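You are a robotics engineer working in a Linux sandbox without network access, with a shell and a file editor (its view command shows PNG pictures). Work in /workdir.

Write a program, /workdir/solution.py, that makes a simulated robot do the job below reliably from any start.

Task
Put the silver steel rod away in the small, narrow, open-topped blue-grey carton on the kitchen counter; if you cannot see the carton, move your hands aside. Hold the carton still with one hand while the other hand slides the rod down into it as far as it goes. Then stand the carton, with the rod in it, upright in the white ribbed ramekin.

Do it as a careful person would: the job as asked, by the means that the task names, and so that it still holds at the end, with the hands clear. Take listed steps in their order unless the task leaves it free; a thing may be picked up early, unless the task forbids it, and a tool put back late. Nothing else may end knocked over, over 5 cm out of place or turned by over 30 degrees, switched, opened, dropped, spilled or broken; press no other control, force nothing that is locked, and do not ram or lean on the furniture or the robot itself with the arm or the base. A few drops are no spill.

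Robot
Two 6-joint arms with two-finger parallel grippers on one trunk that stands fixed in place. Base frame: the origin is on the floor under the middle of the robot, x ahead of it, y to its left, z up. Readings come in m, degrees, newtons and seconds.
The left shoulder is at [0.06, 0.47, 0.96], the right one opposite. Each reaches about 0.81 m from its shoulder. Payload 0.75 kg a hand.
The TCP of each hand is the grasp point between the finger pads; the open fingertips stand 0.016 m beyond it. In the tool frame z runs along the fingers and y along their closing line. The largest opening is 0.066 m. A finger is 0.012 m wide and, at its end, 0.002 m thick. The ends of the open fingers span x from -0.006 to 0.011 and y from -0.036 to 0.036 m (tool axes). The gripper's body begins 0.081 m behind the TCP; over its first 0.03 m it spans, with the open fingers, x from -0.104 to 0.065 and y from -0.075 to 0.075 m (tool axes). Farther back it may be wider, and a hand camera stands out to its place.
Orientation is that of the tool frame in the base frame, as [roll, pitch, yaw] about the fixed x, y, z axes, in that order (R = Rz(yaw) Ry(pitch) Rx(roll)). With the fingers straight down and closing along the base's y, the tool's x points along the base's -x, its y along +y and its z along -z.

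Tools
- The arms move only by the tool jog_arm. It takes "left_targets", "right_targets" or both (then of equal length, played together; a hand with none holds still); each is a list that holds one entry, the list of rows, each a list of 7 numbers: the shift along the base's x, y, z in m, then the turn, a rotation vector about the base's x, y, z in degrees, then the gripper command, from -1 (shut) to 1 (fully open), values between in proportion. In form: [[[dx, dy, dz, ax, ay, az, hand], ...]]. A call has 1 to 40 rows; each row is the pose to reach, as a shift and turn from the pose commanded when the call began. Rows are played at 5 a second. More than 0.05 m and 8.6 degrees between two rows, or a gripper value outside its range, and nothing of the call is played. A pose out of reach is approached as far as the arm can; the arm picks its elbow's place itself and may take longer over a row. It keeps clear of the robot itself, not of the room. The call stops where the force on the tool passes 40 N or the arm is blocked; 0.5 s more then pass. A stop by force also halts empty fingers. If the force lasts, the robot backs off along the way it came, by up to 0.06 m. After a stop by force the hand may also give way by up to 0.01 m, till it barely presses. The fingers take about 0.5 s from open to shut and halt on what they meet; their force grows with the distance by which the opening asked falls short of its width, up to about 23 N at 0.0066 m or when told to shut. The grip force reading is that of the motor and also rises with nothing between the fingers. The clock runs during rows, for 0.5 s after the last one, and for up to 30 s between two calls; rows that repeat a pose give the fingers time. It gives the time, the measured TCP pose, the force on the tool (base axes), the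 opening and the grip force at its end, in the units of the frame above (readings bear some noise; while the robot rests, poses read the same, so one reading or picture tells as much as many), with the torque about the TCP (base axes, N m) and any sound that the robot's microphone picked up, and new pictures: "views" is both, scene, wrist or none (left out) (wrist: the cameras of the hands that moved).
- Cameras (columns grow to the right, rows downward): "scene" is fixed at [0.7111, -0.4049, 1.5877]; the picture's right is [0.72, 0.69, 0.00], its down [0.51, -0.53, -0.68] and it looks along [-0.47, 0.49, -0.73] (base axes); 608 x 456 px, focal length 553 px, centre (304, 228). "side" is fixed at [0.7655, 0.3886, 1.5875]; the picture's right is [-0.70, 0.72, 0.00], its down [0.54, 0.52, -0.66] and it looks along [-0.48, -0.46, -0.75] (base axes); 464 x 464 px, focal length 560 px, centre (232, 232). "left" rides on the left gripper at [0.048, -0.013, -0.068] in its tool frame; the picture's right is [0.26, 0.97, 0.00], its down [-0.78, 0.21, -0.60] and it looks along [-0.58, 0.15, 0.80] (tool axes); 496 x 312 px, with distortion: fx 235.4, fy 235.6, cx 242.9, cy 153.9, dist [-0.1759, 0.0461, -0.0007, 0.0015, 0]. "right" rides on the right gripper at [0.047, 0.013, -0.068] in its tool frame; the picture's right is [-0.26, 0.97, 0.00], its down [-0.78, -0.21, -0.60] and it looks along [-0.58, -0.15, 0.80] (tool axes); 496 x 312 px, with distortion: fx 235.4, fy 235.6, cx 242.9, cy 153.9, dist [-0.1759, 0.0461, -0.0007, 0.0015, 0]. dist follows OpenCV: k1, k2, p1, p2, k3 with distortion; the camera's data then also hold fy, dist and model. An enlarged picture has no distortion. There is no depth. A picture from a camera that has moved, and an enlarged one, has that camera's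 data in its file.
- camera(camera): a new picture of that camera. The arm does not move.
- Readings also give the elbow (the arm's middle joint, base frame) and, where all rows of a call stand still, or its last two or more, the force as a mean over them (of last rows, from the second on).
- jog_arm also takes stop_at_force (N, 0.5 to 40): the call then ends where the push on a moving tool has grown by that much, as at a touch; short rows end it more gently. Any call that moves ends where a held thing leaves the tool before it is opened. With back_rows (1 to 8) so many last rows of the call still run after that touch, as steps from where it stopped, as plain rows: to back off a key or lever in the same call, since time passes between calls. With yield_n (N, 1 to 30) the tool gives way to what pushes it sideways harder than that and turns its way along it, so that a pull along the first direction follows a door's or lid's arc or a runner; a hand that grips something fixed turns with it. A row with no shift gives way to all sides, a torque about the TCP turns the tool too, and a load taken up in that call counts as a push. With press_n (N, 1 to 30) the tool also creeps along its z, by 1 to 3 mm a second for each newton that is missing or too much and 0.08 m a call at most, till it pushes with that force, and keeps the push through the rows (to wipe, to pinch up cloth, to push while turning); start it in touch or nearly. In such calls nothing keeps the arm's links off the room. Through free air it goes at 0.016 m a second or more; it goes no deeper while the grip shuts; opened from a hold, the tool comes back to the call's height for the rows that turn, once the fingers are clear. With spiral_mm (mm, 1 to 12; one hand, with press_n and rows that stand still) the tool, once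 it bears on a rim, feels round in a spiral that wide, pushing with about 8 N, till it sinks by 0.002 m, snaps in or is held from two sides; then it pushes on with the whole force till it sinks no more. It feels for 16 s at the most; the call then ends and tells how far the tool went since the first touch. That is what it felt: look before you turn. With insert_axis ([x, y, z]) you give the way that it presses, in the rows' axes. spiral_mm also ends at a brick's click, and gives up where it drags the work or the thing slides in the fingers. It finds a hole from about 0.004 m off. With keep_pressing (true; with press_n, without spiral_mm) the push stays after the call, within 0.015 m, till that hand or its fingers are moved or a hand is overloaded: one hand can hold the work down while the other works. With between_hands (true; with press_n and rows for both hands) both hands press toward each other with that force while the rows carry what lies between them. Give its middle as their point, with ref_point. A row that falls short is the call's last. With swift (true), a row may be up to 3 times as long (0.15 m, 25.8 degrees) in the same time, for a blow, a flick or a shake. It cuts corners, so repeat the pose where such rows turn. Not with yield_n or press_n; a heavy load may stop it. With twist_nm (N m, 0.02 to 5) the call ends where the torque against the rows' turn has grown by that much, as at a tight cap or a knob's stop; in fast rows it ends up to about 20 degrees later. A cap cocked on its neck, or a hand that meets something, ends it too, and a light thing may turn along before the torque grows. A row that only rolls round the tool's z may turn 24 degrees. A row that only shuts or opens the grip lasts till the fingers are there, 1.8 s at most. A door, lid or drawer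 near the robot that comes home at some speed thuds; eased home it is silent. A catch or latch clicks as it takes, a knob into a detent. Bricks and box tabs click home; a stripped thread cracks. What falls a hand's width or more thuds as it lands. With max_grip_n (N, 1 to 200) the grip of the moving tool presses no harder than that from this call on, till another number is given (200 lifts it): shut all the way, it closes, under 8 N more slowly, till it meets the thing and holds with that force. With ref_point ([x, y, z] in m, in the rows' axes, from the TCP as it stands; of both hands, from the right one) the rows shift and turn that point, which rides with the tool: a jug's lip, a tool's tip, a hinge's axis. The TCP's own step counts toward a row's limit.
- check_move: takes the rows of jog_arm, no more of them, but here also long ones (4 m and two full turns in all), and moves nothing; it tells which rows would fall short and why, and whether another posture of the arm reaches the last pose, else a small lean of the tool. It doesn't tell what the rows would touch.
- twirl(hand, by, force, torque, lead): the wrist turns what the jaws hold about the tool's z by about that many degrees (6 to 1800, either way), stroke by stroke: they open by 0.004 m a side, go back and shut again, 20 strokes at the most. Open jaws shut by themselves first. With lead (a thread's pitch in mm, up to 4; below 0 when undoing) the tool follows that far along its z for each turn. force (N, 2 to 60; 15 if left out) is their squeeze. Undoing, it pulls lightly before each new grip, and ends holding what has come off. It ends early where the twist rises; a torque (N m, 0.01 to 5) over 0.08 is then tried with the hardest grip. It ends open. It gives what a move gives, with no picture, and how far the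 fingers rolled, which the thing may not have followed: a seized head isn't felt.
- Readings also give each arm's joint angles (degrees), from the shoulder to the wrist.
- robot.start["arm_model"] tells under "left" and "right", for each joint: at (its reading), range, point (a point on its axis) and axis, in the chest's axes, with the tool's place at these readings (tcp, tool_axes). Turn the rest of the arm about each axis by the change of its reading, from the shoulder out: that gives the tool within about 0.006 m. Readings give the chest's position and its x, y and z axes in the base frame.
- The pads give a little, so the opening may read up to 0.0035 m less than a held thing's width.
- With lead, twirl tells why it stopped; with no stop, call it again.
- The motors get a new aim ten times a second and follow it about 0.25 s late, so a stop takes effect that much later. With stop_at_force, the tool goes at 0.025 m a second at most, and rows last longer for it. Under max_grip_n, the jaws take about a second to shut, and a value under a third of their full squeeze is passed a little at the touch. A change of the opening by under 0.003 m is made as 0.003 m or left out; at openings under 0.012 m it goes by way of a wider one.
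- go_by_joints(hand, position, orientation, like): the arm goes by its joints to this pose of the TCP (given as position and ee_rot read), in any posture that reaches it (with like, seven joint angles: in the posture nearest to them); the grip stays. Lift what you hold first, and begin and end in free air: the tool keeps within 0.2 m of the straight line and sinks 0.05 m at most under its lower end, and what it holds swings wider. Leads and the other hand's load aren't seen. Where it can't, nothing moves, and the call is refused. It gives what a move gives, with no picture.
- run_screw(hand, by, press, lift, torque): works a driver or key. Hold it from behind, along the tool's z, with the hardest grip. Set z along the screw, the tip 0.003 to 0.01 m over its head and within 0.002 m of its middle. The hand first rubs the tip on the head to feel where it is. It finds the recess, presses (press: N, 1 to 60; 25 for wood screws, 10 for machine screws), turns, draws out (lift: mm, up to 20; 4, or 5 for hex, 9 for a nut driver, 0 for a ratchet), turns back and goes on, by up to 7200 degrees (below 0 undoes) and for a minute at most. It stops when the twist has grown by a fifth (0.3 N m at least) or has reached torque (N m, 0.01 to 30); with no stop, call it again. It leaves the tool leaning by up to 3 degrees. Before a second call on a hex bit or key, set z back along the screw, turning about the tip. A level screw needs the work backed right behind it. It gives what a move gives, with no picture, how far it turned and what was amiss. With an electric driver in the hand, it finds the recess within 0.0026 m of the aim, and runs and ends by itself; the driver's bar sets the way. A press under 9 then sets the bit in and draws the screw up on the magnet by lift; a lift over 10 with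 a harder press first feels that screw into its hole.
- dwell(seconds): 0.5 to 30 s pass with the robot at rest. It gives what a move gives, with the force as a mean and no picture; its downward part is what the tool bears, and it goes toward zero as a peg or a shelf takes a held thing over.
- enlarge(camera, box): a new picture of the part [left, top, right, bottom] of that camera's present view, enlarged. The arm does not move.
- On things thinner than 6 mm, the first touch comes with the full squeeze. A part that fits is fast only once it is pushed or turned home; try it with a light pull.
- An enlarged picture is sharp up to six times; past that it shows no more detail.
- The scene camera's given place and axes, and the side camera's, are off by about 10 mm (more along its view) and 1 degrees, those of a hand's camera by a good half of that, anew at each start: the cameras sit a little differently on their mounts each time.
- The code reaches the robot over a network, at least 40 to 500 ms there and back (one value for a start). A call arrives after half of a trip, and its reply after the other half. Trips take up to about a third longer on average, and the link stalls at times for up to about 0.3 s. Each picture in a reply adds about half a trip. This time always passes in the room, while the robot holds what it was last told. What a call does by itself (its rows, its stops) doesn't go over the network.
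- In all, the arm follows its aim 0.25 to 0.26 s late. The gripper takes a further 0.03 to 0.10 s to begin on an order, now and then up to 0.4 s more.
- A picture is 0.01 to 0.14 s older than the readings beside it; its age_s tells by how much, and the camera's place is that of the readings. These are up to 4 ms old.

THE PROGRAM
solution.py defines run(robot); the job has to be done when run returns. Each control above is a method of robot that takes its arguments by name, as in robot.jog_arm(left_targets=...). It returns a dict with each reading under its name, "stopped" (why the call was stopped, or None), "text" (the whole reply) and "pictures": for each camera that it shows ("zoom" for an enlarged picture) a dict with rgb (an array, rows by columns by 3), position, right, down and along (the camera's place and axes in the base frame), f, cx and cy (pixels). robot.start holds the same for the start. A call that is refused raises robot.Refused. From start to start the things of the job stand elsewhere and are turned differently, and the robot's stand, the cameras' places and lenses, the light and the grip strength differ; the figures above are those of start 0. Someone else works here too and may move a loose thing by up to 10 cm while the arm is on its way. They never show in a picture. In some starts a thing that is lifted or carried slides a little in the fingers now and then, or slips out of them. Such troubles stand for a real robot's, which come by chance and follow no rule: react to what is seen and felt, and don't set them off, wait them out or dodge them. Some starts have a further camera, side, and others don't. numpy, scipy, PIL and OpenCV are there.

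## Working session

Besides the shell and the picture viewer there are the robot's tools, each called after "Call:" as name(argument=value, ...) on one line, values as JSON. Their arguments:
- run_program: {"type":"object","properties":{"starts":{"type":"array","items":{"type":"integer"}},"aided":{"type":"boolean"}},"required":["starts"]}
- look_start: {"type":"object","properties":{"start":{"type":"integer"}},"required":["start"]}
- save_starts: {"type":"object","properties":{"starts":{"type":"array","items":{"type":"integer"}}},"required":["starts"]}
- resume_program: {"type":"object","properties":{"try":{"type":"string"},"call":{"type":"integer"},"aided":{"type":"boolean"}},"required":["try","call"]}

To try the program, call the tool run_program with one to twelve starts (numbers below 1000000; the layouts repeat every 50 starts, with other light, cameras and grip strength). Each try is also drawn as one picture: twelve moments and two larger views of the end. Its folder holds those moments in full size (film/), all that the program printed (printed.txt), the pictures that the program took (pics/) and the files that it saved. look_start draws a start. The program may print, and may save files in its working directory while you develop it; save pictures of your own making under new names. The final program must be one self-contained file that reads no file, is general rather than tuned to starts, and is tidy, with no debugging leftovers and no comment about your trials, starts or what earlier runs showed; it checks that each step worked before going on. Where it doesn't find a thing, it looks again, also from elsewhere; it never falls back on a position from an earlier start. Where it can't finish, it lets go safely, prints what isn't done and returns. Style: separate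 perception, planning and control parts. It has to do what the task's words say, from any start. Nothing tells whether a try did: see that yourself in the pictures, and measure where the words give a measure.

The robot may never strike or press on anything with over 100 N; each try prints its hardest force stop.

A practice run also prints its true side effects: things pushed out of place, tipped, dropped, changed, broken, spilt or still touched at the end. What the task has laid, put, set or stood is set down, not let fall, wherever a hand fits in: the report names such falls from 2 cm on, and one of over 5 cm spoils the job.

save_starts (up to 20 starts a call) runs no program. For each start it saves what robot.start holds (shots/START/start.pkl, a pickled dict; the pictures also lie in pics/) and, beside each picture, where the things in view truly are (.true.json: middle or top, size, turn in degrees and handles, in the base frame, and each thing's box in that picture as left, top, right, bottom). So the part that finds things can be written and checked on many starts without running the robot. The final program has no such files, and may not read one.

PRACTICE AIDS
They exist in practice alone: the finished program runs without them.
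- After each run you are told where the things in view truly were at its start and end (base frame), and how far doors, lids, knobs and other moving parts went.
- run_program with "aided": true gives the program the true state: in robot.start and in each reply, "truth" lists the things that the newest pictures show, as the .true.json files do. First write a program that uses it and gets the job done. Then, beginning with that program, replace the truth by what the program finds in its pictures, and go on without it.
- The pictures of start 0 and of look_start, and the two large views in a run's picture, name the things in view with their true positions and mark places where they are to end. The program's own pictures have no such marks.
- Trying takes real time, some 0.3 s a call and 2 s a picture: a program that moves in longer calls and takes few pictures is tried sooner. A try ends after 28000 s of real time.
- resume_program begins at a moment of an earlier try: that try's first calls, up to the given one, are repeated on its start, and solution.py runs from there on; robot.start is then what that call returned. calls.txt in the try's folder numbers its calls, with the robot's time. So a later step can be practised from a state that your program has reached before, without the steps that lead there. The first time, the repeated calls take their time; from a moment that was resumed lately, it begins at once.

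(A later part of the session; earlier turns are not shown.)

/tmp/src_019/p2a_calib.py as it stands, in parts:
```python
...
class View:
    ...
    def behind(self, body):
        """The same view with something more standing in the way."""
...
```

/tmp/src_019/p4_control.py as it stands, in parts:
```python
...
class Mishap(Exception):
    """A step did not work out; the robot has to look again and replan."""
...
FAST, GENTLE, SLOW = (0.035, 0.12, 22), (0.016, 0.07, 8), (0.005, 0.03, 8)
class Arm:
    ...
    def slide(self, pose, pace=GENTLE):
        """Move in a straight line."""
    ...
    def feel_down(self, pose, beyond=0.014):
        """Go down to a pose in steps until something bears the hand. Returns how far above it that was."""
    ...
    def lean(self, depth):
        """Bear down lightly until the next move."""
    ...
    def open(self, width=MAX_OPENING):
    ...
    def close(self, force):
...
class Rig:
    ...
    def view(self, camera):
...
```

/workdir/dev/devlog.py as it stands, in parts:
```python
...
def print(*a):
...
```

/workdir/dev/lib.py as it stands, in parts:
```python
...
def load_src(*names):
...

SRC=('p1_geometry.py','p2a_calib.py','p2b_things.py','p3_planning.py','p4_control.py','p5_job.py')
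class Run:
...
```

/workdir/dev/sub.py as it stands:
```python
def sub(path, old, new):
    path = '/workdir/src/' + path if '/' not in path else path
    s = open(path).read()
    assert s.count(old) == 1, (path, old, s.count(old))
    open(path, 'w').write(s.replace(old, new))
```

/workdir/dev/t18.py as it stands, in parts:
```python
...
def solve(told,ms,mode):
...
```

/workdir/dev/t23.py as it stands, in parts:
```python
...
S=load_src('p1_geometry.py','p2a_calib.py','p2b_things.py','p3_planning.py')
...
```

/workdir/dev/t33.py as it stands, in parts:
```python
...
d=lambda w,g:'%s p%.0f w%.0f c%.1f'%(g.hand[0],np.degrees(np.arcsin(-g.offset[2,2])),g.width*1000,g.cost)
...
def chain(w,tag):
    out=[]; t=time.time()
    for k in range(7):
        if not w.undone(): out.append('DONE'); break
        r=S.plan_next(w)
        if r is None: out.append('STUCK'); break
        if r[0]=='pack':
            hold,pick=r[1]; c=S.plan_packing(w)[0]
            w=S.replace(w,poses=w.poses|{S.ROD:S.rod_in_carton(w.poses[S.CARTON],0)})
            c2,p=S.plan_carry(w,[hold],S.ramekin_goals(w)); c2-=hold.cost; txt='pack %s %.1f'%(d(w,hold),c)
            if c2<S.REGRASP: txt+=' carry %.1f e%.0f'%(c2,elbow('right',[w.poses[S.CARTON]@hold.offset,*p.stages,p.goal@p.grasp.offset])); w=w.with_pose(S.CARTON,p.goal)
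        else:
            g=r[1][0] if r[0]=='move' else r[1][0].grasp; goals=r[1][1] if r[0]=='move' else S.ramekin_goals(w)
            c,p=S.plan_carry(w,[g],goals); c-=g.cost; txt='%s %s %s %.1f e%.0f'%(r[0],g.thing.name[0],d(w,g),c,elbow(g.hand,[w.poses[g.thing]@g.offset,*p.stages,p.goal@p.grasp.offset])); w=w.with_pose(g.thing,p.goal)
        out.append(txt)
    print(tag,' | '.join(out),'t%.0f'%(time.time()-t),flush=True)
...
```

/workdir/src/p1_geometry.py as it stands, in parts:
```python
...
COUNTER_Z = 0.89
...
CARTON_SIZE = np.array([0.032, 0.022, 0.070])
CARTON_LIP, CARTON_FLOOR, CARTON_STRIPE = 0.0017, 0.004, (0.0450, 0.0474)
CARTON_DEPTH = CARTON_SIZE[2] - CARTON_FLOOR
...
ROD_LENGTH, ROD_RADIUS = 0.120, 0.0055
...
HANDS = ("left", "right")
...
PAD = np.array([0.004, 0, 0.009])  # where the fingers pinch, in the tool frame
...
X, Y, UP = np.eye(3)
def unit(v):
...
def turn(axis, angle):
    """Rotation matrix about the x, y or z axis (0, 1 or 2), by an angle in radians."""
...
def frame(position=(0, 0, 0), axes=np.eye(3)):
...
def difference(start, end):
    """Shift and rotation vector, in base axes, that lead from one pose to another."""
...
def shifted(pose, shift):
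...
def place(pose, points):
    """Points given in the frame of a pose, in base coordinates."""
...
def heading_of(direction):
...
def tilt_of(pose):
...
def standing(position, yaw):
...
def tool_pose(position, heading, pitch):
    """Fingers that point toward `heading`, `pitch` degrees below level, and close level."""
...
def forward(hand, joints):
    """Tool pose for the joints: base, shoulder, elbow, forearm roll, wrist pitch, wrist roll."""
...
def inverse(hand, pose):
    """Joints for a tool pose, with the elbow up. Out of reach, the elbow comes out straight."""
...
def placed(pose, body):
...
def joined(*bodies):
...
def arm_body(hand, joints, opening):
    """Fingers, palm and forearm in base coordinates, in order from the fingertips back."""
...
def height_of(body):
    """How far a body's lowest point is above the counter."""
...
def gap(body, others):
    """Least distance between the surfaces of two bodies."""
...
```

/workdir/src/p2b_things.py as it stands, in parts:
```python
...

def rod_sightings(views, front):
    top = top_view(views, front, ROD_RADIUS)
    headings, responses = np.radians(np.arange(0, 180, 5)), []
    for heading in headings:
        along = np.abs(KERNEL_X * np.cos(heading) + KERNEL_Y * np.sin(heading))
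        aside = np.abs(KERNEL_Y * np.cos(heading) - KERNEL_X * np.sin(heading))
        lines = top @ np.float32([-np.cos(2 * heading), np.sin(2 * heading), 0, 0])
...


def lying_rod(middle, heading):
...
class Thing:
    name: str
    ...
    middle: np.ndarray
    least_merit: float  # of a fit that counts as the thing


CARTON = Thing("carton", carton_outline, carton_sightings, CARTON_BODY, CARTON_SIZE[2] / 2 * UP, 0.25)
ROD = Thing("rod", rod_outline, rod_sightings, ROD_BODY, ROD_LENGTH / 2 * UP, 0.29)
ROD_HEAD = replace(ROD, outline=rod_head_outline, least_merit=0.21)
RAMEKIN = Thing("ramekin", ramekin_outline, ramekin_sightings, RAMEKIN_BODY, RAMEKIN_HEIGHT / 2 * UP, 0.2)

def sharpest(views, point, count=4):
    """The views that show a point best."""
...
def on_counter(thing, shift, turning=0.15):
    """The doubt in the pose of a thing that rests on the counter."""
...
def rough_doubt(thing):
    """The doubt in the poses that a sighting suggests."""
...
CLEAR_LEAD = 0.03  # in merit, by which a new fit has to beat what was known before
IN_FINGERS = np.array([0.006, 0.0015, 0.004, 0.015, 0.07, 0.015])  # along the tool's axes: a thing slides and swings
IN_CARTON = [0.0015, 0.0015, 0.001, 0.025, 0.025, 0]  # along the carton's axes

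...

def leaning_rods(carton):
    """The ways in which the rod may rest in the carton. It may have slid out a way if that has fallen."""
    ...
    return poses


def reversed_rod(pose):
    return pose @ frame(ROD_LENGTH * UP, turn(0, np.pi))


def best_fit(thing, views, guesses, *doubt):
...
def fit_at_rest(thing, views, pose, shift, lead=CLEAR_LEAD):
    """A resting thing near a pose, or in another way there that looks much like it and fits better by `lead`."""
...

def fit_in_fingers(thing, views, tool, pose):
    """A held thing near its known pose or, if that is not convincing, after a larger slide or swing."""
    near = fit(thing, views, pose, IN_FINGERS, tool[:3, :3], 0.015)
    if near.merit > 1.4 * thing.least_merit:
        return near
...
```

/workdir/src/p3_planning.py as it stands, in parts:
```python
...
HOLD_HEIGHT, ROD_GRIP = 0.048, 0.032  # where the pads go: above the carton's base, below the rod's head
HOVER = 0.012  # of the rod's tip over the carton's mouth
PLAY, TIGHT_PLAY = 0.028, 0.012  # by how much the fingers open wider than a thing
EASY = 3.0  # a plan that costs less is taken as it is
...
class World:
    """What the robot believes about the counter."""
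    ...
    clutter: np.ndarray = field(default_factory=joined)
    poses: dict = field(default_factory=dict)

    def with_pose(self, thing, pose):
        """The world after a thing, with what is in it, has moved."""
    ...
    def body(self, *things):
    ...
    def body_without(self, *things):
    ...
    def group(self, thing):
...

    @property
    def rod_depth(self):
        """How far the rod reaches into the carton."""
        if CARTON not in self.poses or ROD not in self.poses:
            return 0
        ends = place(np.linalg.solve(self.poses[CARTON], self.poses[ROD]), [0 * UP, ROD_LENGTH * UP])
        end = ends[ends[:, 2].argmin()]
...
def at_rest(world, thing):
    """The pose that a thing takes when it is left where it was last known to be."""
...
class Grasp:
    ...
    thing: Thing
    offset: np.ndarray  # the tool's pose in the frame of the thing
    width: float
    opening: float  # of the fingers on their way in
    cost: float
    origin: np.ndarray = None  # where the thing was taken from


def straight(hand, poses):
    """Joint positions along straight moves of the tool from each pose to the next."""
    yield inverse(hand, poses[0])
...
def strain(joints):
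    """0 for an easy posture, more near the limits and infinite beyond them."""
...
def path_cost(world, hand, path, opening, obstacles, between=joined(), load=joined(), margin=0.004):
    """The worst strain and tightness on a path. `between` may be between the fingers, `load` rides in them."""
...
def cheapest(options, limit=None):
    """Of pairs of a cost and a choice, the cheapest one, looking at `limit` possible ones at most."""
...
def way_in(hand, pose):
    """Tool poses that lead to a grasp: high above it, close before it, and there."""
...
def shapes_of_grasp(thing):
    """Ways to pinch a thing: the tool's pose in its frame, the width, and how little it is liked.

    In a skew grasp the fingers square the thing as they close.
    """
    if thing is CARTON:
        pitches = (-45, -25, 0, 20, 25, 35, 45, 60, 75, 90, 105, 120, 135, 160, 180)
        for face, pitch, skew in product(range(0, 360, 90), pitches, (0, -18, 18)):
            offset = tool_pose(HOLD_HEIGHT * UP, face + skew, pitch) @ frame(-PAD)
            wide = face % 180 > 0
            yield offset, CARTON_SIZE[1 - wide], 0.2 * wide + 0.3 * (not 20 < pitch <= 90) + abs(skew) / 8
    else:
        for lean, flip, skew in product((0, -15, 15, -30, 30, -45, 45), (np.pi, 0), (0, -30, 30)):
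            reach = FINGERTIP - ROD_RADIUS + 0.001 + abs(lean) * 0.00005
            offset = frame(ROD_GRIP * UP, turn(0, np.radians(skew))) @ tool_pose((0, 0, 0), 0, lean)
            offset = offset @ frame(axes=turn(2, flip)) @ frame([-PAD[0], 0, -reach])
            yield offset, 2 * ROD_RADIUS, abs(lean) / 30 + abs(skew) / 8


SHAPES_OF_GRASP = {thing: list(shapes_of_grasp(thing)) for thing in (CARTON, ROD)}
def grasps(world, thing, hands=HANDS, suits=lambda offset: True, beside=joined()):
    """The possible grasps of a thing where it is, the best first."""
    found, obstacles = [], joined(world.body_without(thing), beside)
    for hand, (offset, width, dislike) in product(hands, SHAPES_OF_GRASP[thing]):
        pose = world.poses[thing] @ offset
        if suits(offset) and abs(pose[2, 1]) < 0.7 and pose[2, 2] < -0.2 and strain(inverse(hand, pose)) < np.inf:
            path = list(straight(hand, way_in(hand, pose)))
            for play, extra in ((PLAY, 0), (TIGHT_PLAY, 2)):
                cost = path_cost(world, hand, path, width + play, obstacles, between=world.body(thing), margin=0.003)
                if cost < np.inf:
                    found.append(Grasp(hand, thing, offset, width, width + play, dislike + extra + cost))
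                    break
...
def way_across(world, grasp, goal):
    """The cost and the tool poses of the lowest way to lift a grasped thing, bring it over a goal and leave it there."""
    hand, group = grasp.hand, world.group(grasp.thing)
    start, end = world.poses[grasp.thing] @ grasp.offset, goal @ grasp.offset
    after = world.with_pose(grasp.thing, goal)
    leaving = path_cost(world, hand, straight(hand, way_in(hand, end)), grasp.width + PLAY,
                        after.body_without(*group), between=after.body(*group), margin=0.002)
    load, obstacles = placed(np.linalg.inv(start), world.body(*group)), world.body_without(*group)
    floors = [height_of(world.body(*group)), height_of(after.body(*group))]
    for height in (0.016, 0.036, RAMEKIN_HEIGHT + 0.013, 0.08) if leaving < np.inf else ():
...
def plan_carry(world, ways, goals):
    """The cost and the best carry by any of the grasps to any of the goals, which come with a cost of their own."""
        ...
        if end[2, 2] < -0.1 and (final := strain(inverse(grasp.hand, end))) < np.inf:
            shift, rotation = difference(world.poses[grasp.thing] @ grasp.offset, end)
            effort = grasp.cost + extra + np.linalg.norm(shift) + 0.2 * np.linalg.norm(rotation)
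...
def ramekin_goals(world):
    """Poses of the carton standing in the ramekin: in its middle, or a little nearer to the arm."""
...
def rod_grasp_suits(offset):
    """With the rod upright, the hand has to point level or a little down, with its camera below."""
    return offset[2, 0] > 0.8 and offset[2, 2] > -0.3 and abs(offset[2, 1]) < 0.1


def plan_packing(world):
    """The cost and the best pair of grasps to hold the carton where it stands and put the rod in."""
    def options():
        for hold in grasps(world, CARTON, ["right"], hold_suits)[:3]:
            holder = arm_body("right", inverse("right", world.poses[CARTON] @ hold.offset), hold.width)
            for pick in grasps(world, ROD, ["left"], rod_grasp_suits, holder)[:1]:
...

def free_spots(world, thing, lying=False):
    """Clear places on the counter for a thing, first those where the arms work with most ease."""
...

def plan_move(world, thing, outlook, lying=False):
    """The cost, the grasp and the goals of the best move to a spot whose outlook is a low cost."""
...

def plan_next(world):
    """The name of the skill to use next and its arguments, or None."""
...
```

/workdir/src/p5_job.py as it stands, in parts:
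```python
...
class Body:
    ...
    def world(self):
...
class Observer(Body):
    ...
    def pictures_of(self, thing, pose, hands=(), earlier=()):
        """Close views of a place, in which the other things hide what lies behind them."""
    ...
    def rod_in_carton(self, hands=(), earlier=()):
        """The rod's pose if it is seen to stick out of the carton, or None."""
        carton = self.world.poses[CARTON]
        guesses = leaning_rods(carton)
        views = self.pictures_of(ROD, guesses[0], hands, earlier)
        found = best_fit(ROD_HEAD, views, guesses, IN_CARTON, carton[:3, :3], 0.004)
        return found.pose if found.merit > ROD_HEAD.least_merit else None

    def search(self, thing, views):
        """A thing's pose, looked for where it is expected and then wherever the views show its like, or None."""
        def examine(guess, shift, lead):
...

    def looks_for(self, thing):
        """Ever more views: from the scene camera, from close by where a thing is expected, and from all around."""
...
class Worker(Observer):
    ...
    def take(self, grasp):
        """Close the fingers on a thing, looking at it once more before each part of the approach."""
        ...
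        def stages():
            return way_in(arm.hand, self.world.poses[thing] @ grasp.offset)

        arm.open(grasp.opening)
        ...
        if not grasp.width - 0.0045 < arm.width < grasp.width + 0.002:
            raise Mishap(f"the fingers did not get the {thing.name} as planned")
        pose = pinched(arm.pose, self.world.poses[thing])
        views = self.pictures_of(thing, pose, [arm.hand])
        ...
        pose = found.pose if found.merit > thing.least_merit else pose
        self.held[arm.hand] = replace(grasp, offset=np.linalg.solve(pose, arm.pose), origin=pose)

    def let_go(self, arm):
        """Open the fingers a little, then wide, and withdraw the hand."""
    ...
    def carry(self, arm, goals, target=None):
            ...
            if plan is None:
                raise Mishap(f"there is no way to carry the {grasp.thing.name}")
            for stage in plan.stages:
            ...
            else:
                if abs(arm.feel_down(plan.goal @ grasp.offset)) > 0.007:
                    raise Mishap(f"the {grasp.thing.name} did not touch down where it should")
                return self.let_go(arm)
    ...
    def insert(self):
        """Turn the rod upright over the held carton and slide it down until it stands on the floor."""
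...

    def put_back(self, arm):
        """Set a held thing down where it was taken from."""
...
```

View /workdir/view/a.png

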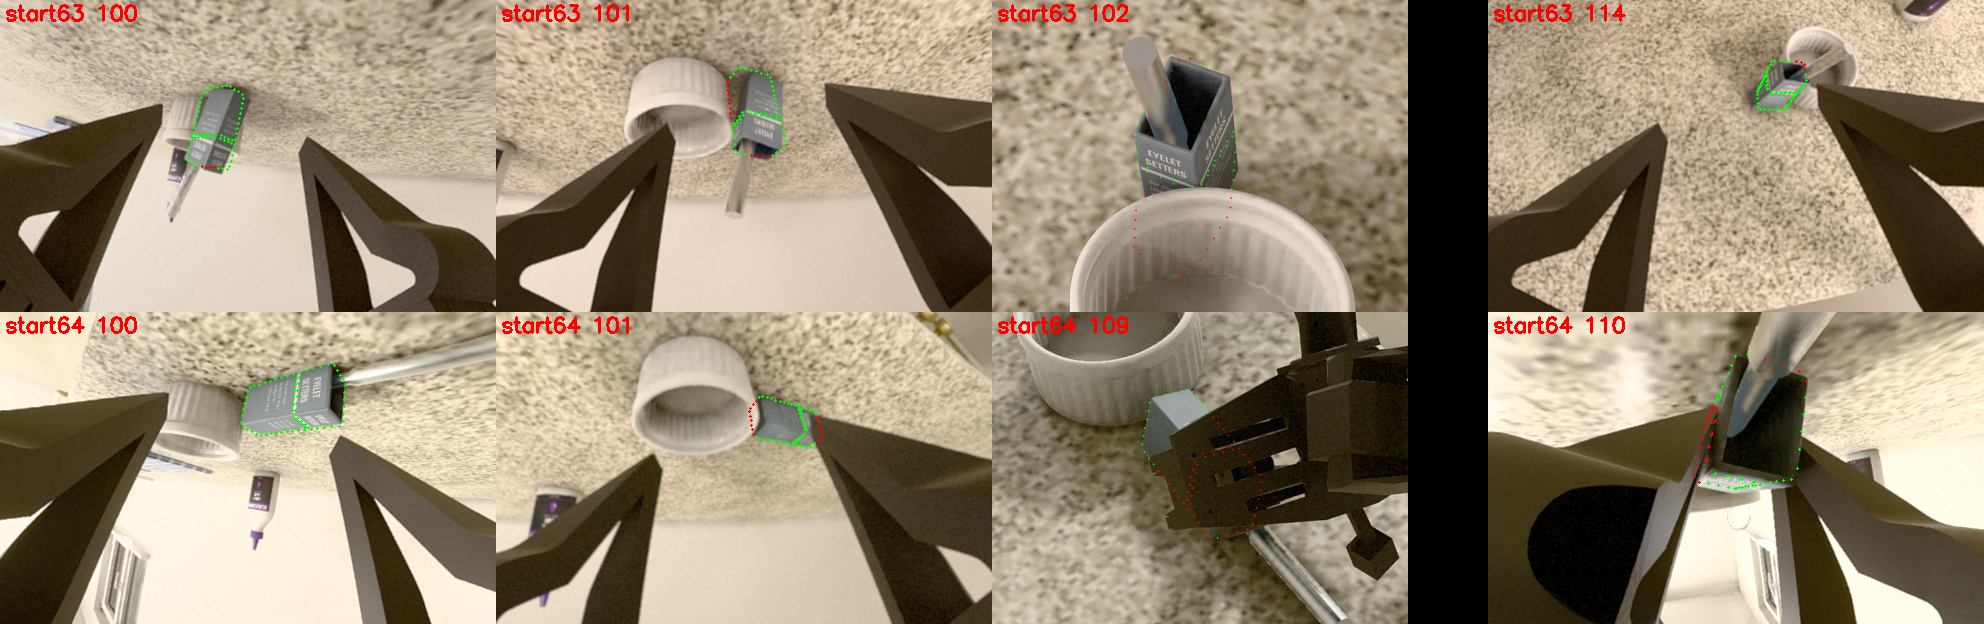

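```bash
cd /workdir && cat > dev/t52.py <<'EOF'
import sys; sys.path.insert(0,'dev')
from t23 import *
import t33
TH={t.name:t for t in (S.CARTON,S.ROD,S.RAMEKIN)}
def logged(run,k=-1):
    f,c,p=pickle.load(open(f'runs/{run}/log.pkl','rb'))['worlds'][k]
    return S.World(f,c,{TH[n]:v for n,v in p.items()})
def gd(w,g): 
    T=w.poses[g.thing]@g.offset
    return t33.d(w,g)+' q'+str(np.degrees(S.inverse(g.hand,T)).round())
if __name__=='__main__':
    w=logged('020_start58')
    for g in S.grasps(w,S.CARTON)[:12]:
        best=[]
        for spot in S.free_spots(w,S.CARTON)[:40]:
            c,p=S.plan_carry(w,[g],[(0,spot),(0,spot@S.frame(axes=S.turn(2,np.pi)))])
            if p: best.append((round(c,1),spot[:2,3].round(2).tolist(),round(S.plan_packing(w.with_pose(S.CARTON,spot))[0],1)))
            if len(best)>2: break
        print(gd(w,g),best)
    print([gd(w,g) for g in S.grasps(w,S.ROD,['left'],S.rod_grasp_suits)])
    print([s[:2,3].round(2).tolist() for s in S.free_spots(w,S.CARTON)[:40:4]])
    w=logged('020_start64',-3); r=S.plan_next(w); g,goals=r[1]; print(gd(w,g),goals[0][1][:3,3],S.plan_carry(w,[g],goals)[0])
    p=S.plan_carry(w,[g],goals)[1]
    print([np.degrees(q).round() for q in S.straight(g.hand,[*p.stages,p.goal@g.offset])][::3], p.stages[0][2,3], S.gap(w.body(S.CARTON),w.body(S.RAMEKIN)))
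EOF
python dev/t52.py
```

```text
r p25 w22 c0.0 q[ 43. -40.  51.  16.  58. 141.] [(np.float64(0.8), [0.46, 0.04], inf)]
r p35 w22 c0.0 q[ 41. -44.  63.  28.  45. 130.] [(np.float64(1.7), [0.49, 0.04], inf), (np.float64(1.5), [0.49, 0.07], inf), (np.float64(1.4), [0.52, 0.04], inf)]
r p45 w22 c0.3 q[ 40. -46.  70.  46.  36. -67.] [(np.float64(1.1), [0.46, 0.04], inf), (np.float64(1.1), [0.49, 0.04], inf), (np.float64(1.1), [0.46, 0.07], inf)]
r p20 w22 c0.3 q[ 44. -36.  44.  11.  66. 145.] [(np.float64(1.1), [0.46, 0.04], inf)]
r p45 w22 c0.3 q[ 39. -46.  72.  47.  35. 111.] [(np.float64(1.2), [0.46, 0.04], inf), (np.float64(1.1), [0.49, 0.04], inf), (np.float64(1.3), [0.46, 0.01], inf)]
l p-45 w22 c0.4 q[-38. -28.  37. -45.  67.  79.] []
r p20 w22 c0.9 q[ 44. -35.  40.  11.  67. -34.] []
r p35 w22 c2.2 q[ 36. -37.  51.  39.  62. 131.] [(np.float64(3.4), [0.46, 0.04], inf), (np.float64(4.8), [0.49, 0.04], inf), (np.float64(3.6), [0.46, 0.01], inf)]
r p25 w22 c2.3 q[ 49. -45.  63.  -5.  42. 151.] []
r p35 w22 c2.4 q[ 46. -49.  73.   8.  27. 139.] [(np.float64(4.1), [0.46, 0.04], inf), (np.float64(4.0), [0.49, 0.04], inf), (np.float64(4.1), [0.46, 0.01], inf)]
l p-25 w22 c2.5 q[-46. -36.  46. -15.  53.  68.] []
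r p20 w22 c2.5 q[ 50. -42.  55.  -8.  51. -25.] []
['l p15 w11 c0.5 q[-61. -41.  52.  14.  72. -64.]', 'l p-0 w11 c11.3 q[-56. -33.  37.  -0.  86. -56.]']
[[0.46, 0.04], [0.49, 0.07], [0.46, 0.04], [0.46, 0.1], [0.49, 0.1], [0.46, 0.01], [0.49, 0.07], [0.52, -0.02], [0.43, 0.07], [0.49, -0.05]]
l p45 w22 c2.6 q[-47. -32.  46. -35.  37.  73.] [0.47 0.07 0.89] 8.839862616905249
[array([-47., -33.,  45., -33.,  39.,  71.]), array([-47., -35.,  44., -25.,  46.,  40.]), array([-45., -35.,  40., -22.,  56.,  14.]), array([-43., -33.,  35., -23.,  67.,  -8.]), array([-40., -31.,  31., -26.,  76., -30.]), array([-36., -31.,  30., -32.,  82., -50.]), array([-33., -32.,  34., -38.,  85., -69.]), array([-29., -35.,  41., -45.,  85., -86.])] 0.9327424806555314 0.016754503493196883
```

```bash
cd /workdir && cat > dev/t53.py <<'EOF'
import sys; sys.path.insert(0,'dev')
from t52 import *
R=Run(S,'020_start64'); w=logged('020_start64',-3); r=S.plan_next(w); g,goals=r[1]
f=[f for f in R.fits if f['views']==[109,110]][0]; v=R.view(110)
tool=S.forward('left',v.arms['left'][0]+R.L['errors'][6:12])
w=w.with_pose(S.CARTON,f['guess']); g2=S.replace(g,offset=np.linalg.solve(f['guess'],tool))
print(S.difference(g.offset,g2.offset))
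for _,goal in goals:
    end=goal@g2.offset; print('end',end[2,2],np.degrees(S.inverse('left',end)).round())
    after=w.with_pose(S.CARTON,goal)
    for q in S.straight('left',S.way_in('left',end)):
        b=S.arm_body('left',q,.05); print(np.degrees(q).round(),S.strain(q),S.gap(b[S.FINGER_BALLS:],after.body(S.CARTON,S.ROD)))
    print(S.way_across(w,g2,goal)[0], S.height_of(w.body(S.CARTON)),S.height_of(w.body(S.ROD)))
EOF
python dev/t53.py
```

```text
(array([-0.001, -0.003,  0.001]), array([-0.   , -0.001,  0.309]))
end -0.7062565273241445 [-55. -10.   0.  40. 128.  63.]
[-57. -17.   0.  43. 134.  66.] inf 0.015385281246879127
[-57. -15.   0.  42. 133.  65.] inf 0.010662362978463657
[-57. -14.   0.  41. 132.  64.] inf 0.010554349004207658
[-57. -13.   0.  40. 131.  63.] inf 0.01118469788044761
[-56. -12.   0.  40. 130.  63.] inf 0.006438896266981088
[-56. -11.   0.  40. 129.  63.] inf 0.002413058323610247
[-55. -10.   0.  40. 128.  63.] inf -0.001100687274101975
inf -0.0016733428914674775 0.003201490259304385
end -0.7062565273241445 [-30. -45.  62. -48.  64. -91.]
[-26. -53.  60. -45.  74. -96.] 0.0 0.08483323258980408
[-26. -51.  61. -46.  72. -94.] 0.0 0.07173813798415442
[-26. -50.  62. -46.  70. -93.] 0.0 0.060067490352023724
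[-26. -48.  62. -47.  69. -91.] 0.0 0.050471972643665784
[-28. -47.  63. -47.  67. -91.] 0.0 0.03679615383181701
[-29. -46.  62. -48.  65. -91.] 0.0 0.023879773790131918
[-30. -45.  62. -48.  64. -91.] 0.0 0.012485126963865107
inf -0.0016733428914674775 0.003201490259304385
```

```bash
cd /workdir && cat > /tmp/e.py <<'EOF'
import sys; sys.path.insert(0,'/workdir/dev')
from sub import sub
P='p3_planning.py'
# skew kept apart from the final offset
sub(P,'''    offset: np.ndarray  # the tool's pose in the frame of the thing
''','''    offset: np.ndarray  # the tool's pose in the frame of the held thing
    skew: np.ndarray  # the turn of the thing that the closing fingers will undo
''')
sub(P,'''    origin: np.ndarray = None  # where the thing was taken from
''','''    origin: np.ndarray = None  # where the thing was taken from

    def tool(self, world):
        return world.poses[self.thing] @ self.skew @ self.offset
''')
sub(P,'''    """Ways to pinch a thing: the tool's pose in its frame, the width, and how little it is liked.

    In a skew grasp the fingers square the thing as they close.
    """
''','''    """Ways to pinch a thing: the offset, the skew, the width, and how little each is liked."""
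''')
sub(P,'''        for face, pitch, skew in product(range(0, 360, 90), pitches, (0, -18, 18)):
            offset = tool_pose(HOLD_HEIGHT * UP, face + skew, pitch) @ frame(-PAD)
            wide = face % 180 > 0
            yield offset, CARTON_SIZE[1 - wide], 0.2 * wide + 0.3 * (not 20 < pitch <= 90) + abs(skew) / 8
''','''        for face, pitch, skew, higher in product(range(0, 360, 90), pitches, (0, -18, 18), (0, 0.012)):
            offset = tool_pose((HOLD_HEIGHT + higher) * UP, face, pitch) @ frame(-PAD)
            wide = face % 180 > 0
            dislike = 0.2 * wide + 0.3 * (not 20 < pitch <= 90) + abs(skew) / 8 + 250 * higher
            yield offset, frame(axes=turn(2, np.radians(skew))), CARTON_SIZE[1 - wide], dislike
''')
sub(P,'''            offset = frame(ROD_GRIP * UP, turn(0, np.radians(skew))) @ tool_pose((0, 0, 0), 0, lean)
            offset = offset @ frame(axes=turn(2, flip)) @ frame([-PAD[0], 0, -reach])
            yield offset, 2 * ROD_RADIUS, abs(lean) / 30 + abs(skew) / 8
''','''            offset = tool_pose(ROD_GRIP * UP, 0, lean) @ frame(axes=turn(2, flip)) @ frame([-PAD[0], 0, -reach])
            turned = frame(ROD_GRIP * UP, turn(0, np.radians(skew))) @ frame(-ROD_GRIP * UP)
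            yield offset, turned, 2 * ROD_RADIUS, abs(lean) / 30 + abs(skew) / 8
''')
sub(P,'''    for hand, (offset, width, dislike) in product(hands, SHAPES_OF_GRASP[thing]):
        pose = world.poses[thing] @ offset
''','''    for hand, (offset, skew, width, dislike) in product(hands, SHAPES_OF_GRASP[thing]):
        pose = world.poses[thing] @ skew @ offset
''')
sub(P,'''            path = list(straight(hand, way_in(hand, pose)))
''','''            path = list(straight(hand, way_in(hand, pose)))
            dislike += 3 * sum(np.abs(path[-1] - joints).max() < 0.15 for joints in world.missed[hand])
''')
sub(P,'Grasp(hand, thing, offset, width,','Grasp(hand, thing, offset, skew, width,')
sub(P,'''    poses: dict = field(default_factory=dict)
''','''    poses: dict = field(default_factory=dict)
    missed: dict = field(default_factory=lambda: {hand: [] for hand in HANDS})  # postures of grasps that failed
''')
sub(P,'''    start, end = world.poses[grasp.thing] @ grasp.offset, goal @ grasp.offset
''','''    start, end = grasp.tool(world), goal @ grasp.offset
''')
sub(P,'''    load, obstacles = placed(np.linalg.inv(start), world.body(*group)), world.body_without(*group)
''','''    load, obstacles = placed(np.linalg.inv(end), after.body(*group)), world.body_without(*group)
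''')
sub(P,'difference(world.poses[grasp.thing] @ grasp.offset, end)','difference(grasp.tool(world), end)')
sub(P,'''inverse("right", world.poses[CARTON] @ hold.offset), hold.width)''','''inverse("right", hold.tool(world)), hold.width)''')
sub(P,'''    return offset[2, 0] > 0.8 and offset[2, 2] > -0.3 and abs(offset[2, 1]) < 0.1
''','''    return offset[2, 0] > 0.8 and offset[2, 2] > -0.3
''')
# awkwardness
s=open('/workdir/src/'+P).read()
a=s.index('def free_spots('); b=s.index('def plan_move(')
s=s[:a]+'''def awkwardness(thing, pose):
    """How far a thing is from where, and how, the arms work on it with most ease."""
    x, y, _ = place(pose, thing.middle)
    if thing is ROD:
        return np.hypot(x - 0.44, y - 0.20) + (180 - abs(heading_of(pose[:3, 2]))) / 500
    return np.hypot(x - 0.47, y - 0.04) + abs((heading_of(pose[:3, 0]) + 10) % 180 - 90) / 600 + tilt_of(pose) / 100


def free_spots(world, thing, lying=False):
    """Clear places on the counter for a thing, the best first. With `lying`, the carton is only turned."""
    obstacles, pose = joined(world.body_without(*world.group(thing)), world.clutter), world.poses[thing]
    points = list(product(world.front + np.arange(0.09, 0.28, 0.03), np.arange(-0.11, 0.3, 0.03), [COUNTER_Z]))
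    if lying:
        points.sort(key=lambda point: np.linalg.norm(point - pose[:3, 3]))
        spots = [standing(point, yaw) @ frame((pose[2, 3] - COUNTER_Z) * UP, pose[:3, :3])
                 for point, yaw in product(points, range(0, 360, 45))]
    else:
        spots = ([lying_rod(point, np.radians(heading)) for point, heading in product(points, range(0, 360, 45))]
                 if thing is ROD else [standing(point, yaw) for point, yaw in product(points, (30, 55, 80, 105))])
        spots.sort(key=lambda spot: awkwardness(thing, spot))
    return [spot for spot in spots if gap(world.with_pose(thing, spot).body(*world.group(thing)), obstacles) > 0.04]


'''+s[b:]
a=s.index('def plan_next(')
s=s[:a]+'''def way_back_in(world):
    """The shift that takes the rod's tip to the floor of the fallen carton, just clear of the counter."""
    ahead = place(world.poses[CARTON], CARTON_FLOOR * UP) - place(world.poses[ROD], ROD_LENGTH * UP)
    return np.array([*ahead[:2], 0.004])


def plan_reseating(world):
    """The best grasp to push the rod back into the fallen carton, or None."""
    def option(grasp):
        path = straight(grasp.hand, [grasp.tool(world), shifted(grasp.tool(world), way_back_in(world))])
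        return grasp.cost + path_cost(world, grasp.hand, path, grasp.opening, world.body(CARTON, RAMEKIN)), grasp

    return cheapest(map(option, grasps(world, ROD)), limit=5)[1]


def plan_next(world):
    """The name of the skill to use next and its arguments, or None."""
    def delivery(after):
        return plan_carry(after, grasps(after, CARTON), ramekin_goals(after))

    def packing(after):
        return plan_packing(after)[0]

    def taking(thing, *conditions):
        return lambda after: min((grasp.cost for grasp in grasps(after, thing, *conditions)), default=np.inf)

    def nearing(thing):
        return thing, lambda after: 200 * awkwardness(thing, after.poses[thing])

    if world.carton_lies and 0.008 < world.rod_depth < WEDGING_DEPTH and (grasp := plan_reseating(world)):
        return "reseat", [grasp]
    # Moves that make the next step easy, and moves that only help when nothing else can be done.
    turning = [(CARTON, taking(CARTON, HANDS, raising_suits), True)] if world.carton_lies else []
    if world.packed:
        cost, carry = delivery(world)
        direct, easing = ("deliver", [carry]), [(CARTON, lambda after: delivery(after)[0])]
        freeing = turning
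    else:
        cost, pair = plan_packing(world)
        direct, easing = ("pack", pair), [(CARTON, packing), (ROD, packing)]
        freeing = [nearing(ROD), nearing(CARTON), *turning, (CARTON, taking(ROD))]
    for move in easing if cost > EASY else []:
        total, plan = plan_move(world, *move)
        if total < cost:
            return "move", plan
    if cost < np.inf:
        return direct
    for thing, outlook, *lying in freeing:
        total, plan = plan_move(world, thing, outlook, *lying)
        if total < outlook(world):
            return "move", plan
    return None


'''
open('/workdir/src/'+P,'w').write(s)
sub(P,'''    @property
    def carton_in_ramekin(self):''','''    @property
    def carton_lies(self):
        return CARTON in self.poses and lies(self.poses[CARTON])

    @property
    def carton_in_ramekin(self):''')
sub(P,'''PLAY, TIGHT_PLAY =''','''WEDGING_DEPTH = 0.052  # a rod that is less deep in the carton wedges in its mouth when it is raised
PLAY, TIGHT_PLAY =''')

P='p2b_things.py'
s=open('/workdir/src/'+P).read()
a=s.index('def leaning_rods('); b=s.index('def reversed_rod(')
s=s[:a]+'''def lies(carton):
    return tilt_of(carton) > 80 and carton[2, 3] < COUNTER_Z + 0.022


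def rods_in(carton):
    """The ways in which the rod may rest in the carton. It may have slid out a way if that lies."""
    if lies(carton):
        heading = np.radians(heading_of(-carton[:3, 2]))
        return [lying_rod(place(carton, (CARTON_SIZE[2] + ROD_LENGTH / 2 - depth) * UP), heading + slant)
                for depth, slant in product(np.linspace(0.014, CARTON_DEPTH, 6), (0, -0.15, 0.15))]
    poses = []
    for foot, mouth, side in product((0, -0.008, 0.008), (0, -0.007, 0.007), (-0.002, 0.002)):
        tip = np.array([foot, -side, CARTON_FLOOR])
        down = unit(tip - [mouth, side, CARTON_SIZE[2]])
        across = unit(np.cross(Y, down))
        poses.append(carton @ frame(tip - ROD_LENGTH * down, np.column_stack([across, np.cross(down, across), down])))
    return poses


'''+s[b:]
open('/workdir/src/'+P,'w').write(s)
sub(P,'''def fit_in_fingers(''','''def fit_in_carton(views, carton):
    doubt = [on_counter(ROD, 0.004, 0.06)] if lies(carton) else [IN_CARTON, carton[:3, :3], 0.004]
    return best_fit(ROD_HEAD, views, rods_in(carton), *doubt)


def fit_in_fingers(''')
sub(P,'''def rod_sightings(''','''def propped_cartons(point):
    """Poses of the carton at a slant over a point of the counter, as when it leans on something."""
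    return [standing([*point[:2], COUNTER_Z + 0.04], yaw) @ frame(axes=turn(1, tilt) @ turn(2, roll)) @ frame(-CARTON.middle)
            for yaw, tilt, roll in product(range(0, 360, 45), np.radians([20, 55, 90]), (0, np.pi / 2))]


def rod_sightings(''')
sub(P,'''IN_CARTON = [''','''PROPPED = [0.016, 0.016, 0.012, 0.3, 0.3, 0.4]
IN_CARTON = [''')

P='p5_job.py'
sub(P,'''        guesses = leaning_rods(carton)
        views = self.pictures_of(ROD, guesses[0], hands, earlier)
        found = best_fit(ROD_HEAD, views, guesses, IN_CARTON, carton[:3, :3], 0.004)
''','''        found = fit_in_carton(self.pictures_of(ROD, rods_in(carton)[0], hands, earlier), carton)
''')
sub(P,'''            return way_in(arm.hand, self.world.poses[thing] @ grasp.offset)
''','''            return way_in(arm.hand, grasp.tool(self.world))
''')
sub(P,'''            raise Mishap(f"the fingers did not get the {thing.name} as planned")
''','''            self.world.missed[arm.hand].append(arm.joints)
            raise Mishap(f"the fingers did not get the {thing.name} as planned")
''')
sub(P,'''offset=np.linalg.solve(pose, arm.pose), origin=pose)''','''offset=np.linalg.solve(pose, arm.pose), skew=np.eye(4), origin=pose)''')
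sub(P,'''                raise Mishap(f"there is no way to carry''','''                self.world.missed[arm.hand].append(arm.joints)
                raise Mishap(f"there is no way to carry''')
sub(P,'''                if abs(arm.feel_down(plan.goal @ grasp.offset)) > 0.007:
''','''                if all(abs(arm.feel_down(plan.goal @ grasp.offset)) > 0.007 for _ in range(2)):
''')
sub(P,'''    def put_back(self, arm):''','''    def reseat(self, grasp):
        """Push the rod back into the fallen carton."""
        arm = self.arms[grasp.hand]
        self.take(grasp)
        arm.slide(shifted(arm.pose, way_back_in(self.world)), SLOW)
        arm.slide(shifted(arm.pose, -0.002 * UP), SLOW)
        self.let_go(arm)

    def put_back(self, arm):''')
EOF
python /tmp/e.py; sed -i 's/w.poses\[S.CARTON\]@hold.offset/hold.tool(w)/; s/w.poses\[g.thing\]@g.offset/g.tool(w)/' dev/t33.py dev/t52.py; python - <<'EOF'
import re
s=open('/workdir/dev/t33.py').read()
s=s.replace("        if r[0]=='pack':","        if r[0]=='reseat':\n            txt='reseat '+d(w,r[1][0]); w=w.with_pose(S.ROD,S.shifted(w.poses[S.ROD],S.way_back_in(w)*[1,1,0]))\n        elif r[0]=='pack':")
open('/workdir/dev/t33.py','w').write(s)
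EOF
cat > dev/t54.py <<'EOF'
import sys; sys.path.insert(0,'dev')
from t52 import *
for run,k in [('020_start58',-1),('020_start58',-2),('020_start58',-3),('020_start58',-4),('020_start64',-3)]:
    w=logged(run,k); t33.chain(w,run+' depth %.3f'%w.rod_depth)
EOF
python dev/t54.py; grep -n "leaning_rods" dev/*.py src/*.py | head
```

```text
020_start58 depth 0.000 move r l p15 w11 c0.5 0.3 e50 | move c r p45 w22 c0.3 0.7 e62 | pack r p25 w22 c0.0 1.0 carry 1.0 e73 | DONE t11
020_start58 depth 0.000 move r r p15 w11 c7.6 1.8 e41 | move r l p15 w11 c0.5 0.3 e50 | move c r p45 w22 c0.3 0.7 e62 | pack r p25 w22 c0.0 1.0 carry 1.0 e73 | DONE t17
020_start58 depth 0.039 move c l p45 w22 c0.4 0.9 e51 | deliver c r p35 w22 c0.0 0.9 e65 | DONE t7
020_start58 depth 0.052 move c l p45 w22 c0.6 1.0 e51 | deliver c r p35 w22 c0.0 0.9 e65 | DONE t7
020_start64 depth 0.040 move c l p35 w22 c2.3 1.1 e37 | deliver c r p45 w22 c0.0 0.8 e52 | DONE t6
dev/t26.py:14:                r=max((S.fit(S.ROD,V,g,[.0015,.0015,.001,.025,.025,0],reluctance=.004) for g in S.leaning_rods(carton)),key=lambda r:r.merit)
dev/t27.py:12:            r=max((S.fit(S.ROD,V,g,[.0015,.0015,.001,.025,.025,0],reluctance=.004) for g in S.leaning_rods(carton)),key=lambda r:r.merit)
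dev/t35.py:14:            r=S.best_fit(S.ROD_HEAD,V,S.leaning_rods(carton),S.IN_CARTON,carton[:3,:3],.004)
```

```bash
cd /workdir && cat > /tmp/e.py <<'EOF'
import sys; sys.path.insert(0,'/workdir/dev')
from sub import sub
P='p5_job.py'
s=open('/workdir/src/'+P).read()
a=s.index('    def search('); b=s.index('    def looks_for(')
s=s[:a]+'''    def examine(self, thing, guess, views, shift, lead):
        """The best fit of a resting thing near a guess. With views from several sides, a carton may lean."""
        closer = self.pictures_of(thing, guess, earlier=views)
        found = fit_at_rest(thing, closer, guess, shift, lead)
        if (thing is CARTON and found.merit < CARTON.sure_merit and len(closer) > 2
                and gap(placed(guess, CARTON.body), self.world.body(RAMEKIN)) < 0.06):
            propped = best_fit(CARTON, closer, propped_cartons(place(found.pose, CARTON.middle)), PROPPED)
            return propped if propped.merit > found.merit + 2 * CLEAR_LEAD else found
        return found

    def search(self, thing, views):
        """A thing's pose, looked for where it is expected and then wherever the views show its like, or None."""
        if thing is ROD and self.rod_offered and (pose := self.rod_in_carton(earlier=views)) is not None:
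            return pose
        best, bar = None, thing.least_merit
        if thing in self.world.poses:
            found = self.examine(thing, at_rest(self.world, thing), views, 0.008, CLEAR_LEAD)
            if found.merit > bar:
                best, bar = found.pose, found.merit + CLEAR_LEAD
        if bar < thing.sure_merit:
            rest = [view.behind(self.world.body_without(thing) + [0, 0, 0, 0.005]) for view in views]
            for guesses in thing.sightings(rest, self.world.front):
                rough = best_fit(thing, sharpest(rest, place(guesses[0], thing.middle)), guesses, rough_doubt(thing))
                found = self.examine(thing, rough.pose, views, 0.004, 0)
                if found.merit > bar:
                    best, bar = found.pose, found.merit
        return best

'''+s[b:]
open('/workdir/src/'+P,'w').write(s)
sub('p2b_things.py','''    least_merit: float  # of a fit that counts as the thing
''','''    least_merit: float  # of a fit that counts as the thing

    @property
    def sure_merit(self):
        """With a fit that is better than this, there is no need to look for another."""
        return 1.35 * self.least_merit
''')
sub('p2b_things.py','near.merit > 1.4 * thing.least_merit','near.merit > thing.sure_merit')
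EOF
python /tmp/e.py
cat > dev/t55.py <<'EOF'
import sys; sys.path.insert(0,'dev')
from lib import *
S=load_src(*SRC)
ims=[]
for name in sys.argv[1:]:
  R=Run(S,name); seen=set()
  for f in R.fits:
    if f['thing']=='carton' and f['who']==['examine'] and len(f['views'])>2 and tuple(f['views']) not in seen and len(seen)<4:
        seen.add(tuple(f['views'])); V=R.views(f); t=time.process_time()
        r=S.best_fit(S.CARTON,V,S.propped_cartons(S.place(f['pose'],S.CARTON.middle)),S.PROPPED); T=f['truth']
        print(name,f['views'],'rest %.2f propped %.2f'%(f['quality']*f['seen']/(f['seen']+.3),r.merit),(1000*(S.place(r.pose,S.CARTON.middle)-T['centre'])).round(),'tilt %.0f true'%S.tilt_of(r.pose),T['tilt'],'%.0fs'%(time.process_time()-t))
    if f['thing']=='rod' and f['who']==['rod_in_carton']:
        c=[g for g in R.fits if g['thing']=='carton' and g['call']<=f['call'] and g['who']==['examine'] and g['quality']>.4]
        if c and S.lies(c[-1]['pose']) and f['call']-c[-1]['call']<5:
            r=S.fit_in_carton(R.views(f),c[-1]['pose']); T=f['truth']; w=S.World(poses={S.CARTON:c[-1]['pose'],S.ROD:r.pose})
            print(name,'rod',f['views'],'old %.2f new %.2f'%(f['quality']*f['seen']/(f['seen']+.3),r.merit),T and (1000*(S.place(r.pose,S.ROD.middle)-T['centre'])).round(),'depth %.3f'%w.rod_depth)
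EOF
python dev/t55.py 020_start63 020_start58 020_start64 020_start61 020_start60 017_start31
```

```text
020_start63 [56, 55, 57] rest 0.47 propped 0.47 [-5.  3.  0.] tilt 0 true 0 16s
020_start63 [101, 100, 102] rest 0.17 propped 0.45 [-3.  2.  0.] tilt 16 true 15 13s
020_start63 [101, 100, 103] rest 0.12 propped 0.45 [-3.  2.  0.] tilt 16 true 15 14s
020_start63 [101, 100, 114, 117] rest 0.18 propped 0.43 [-3.  2.  0.] tilt 16 true 15 20s
020_start58 [79, 78, 80] rest 0.11 propped 0.43 [-2. -2. -1.] tilt 90 true 90 15s
020_start58 rod [82] old 0.39 new 0.38 [-2. -2. -2.] depth 0.041
020_start58 [97, 96, 98] rest 0.42 propped 0.44 [-2. -1. -1.] tilt 90 true 90 16s
020_start58 rod [100] old 0.40 new 0.40 [-2. -1. -1.] depth 0.031
020_start58 rod [116] old 0.15 new 0.14 [23. 95. -1.] depth 0.068
020_start58 rod [137] old 0.14 new 0.14 [121. -44.  -1.] depth 0.068
020_start64 [55, 56, 57] rest 0.44 propped 0.44 [-1.  4.  0.] tilt 1 true 0 18s
020_start64 [100, 101, 102] rest 0.05 propped 0.44 [ 0.  4. -1.] tilt 90 true 90 14s
020_start64 rod [104] old 0.45 new 0.45 [-1.  4. -2.] depth 0.043
020_start64 [114, 115, 116] rest 0.23 propped 0.42 [-0.  4. -1.] tilt 90 true 90 12s
020_start64 rod [118] old 0.39 new 0.39 [ 0.  4. -2.] depth 0.042
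020_start64 [128, 129, 130] rest 0.23 propped 0.43 [-0.  4. -0.] tilt 90 true 90 12s
020_start64 rod [132] old 0.39 new 0.39 [-0.  4. -2.] depth 0.041
020_start61 [37, 38, 39] rest 0.46 propped 0.47 [ 7. -1.  0.] tilt 1 true 0 13s
020_start61 [55, 56, 57] rest 0.46 propped 0.46 [ 7. -1.  0.] tilt 0 true 0 13s
020_start61 [81, 82, 83] rest 0.47 propped 0.47 [ 7. -1.  1.] tilt 0 true 0 13s
020_start61 [106, 107, 108] rest 0.48 propped 0.48 [ 7. -1.  0.] tilt 0 true 0 13s
020_start61 rod [157] old 0.39 new 0.38 [ 6. -2. -3.] depth 0.061
020_start60 [34, 33, 35] rest 0.50 propped 0.51 [ 0. -0.  0.] tilt 0 true 0 13s
020_start60 [70, 69, 71] rest 0.50 propped 0.50 [ 0. -1.  0.] tilt 0 true 0 13s
020_start60 [111, 110, 112] rest 0.06 propped 0.18 [ -87. -115.   38.] tilt 17 true 90 9s
020_start60 [110, 111, 113] rest 0.43 propped 0.43 [ 1. -1. -0.] tilt 90 true 90 12s
020_start60 rod [116] old 0.37 new 0.37 [-1. -0. -3.] depth 0.054
017_start31 rod [90] old 0.39 new 0.39 [-1.  3. -2.] depth 0.050
```

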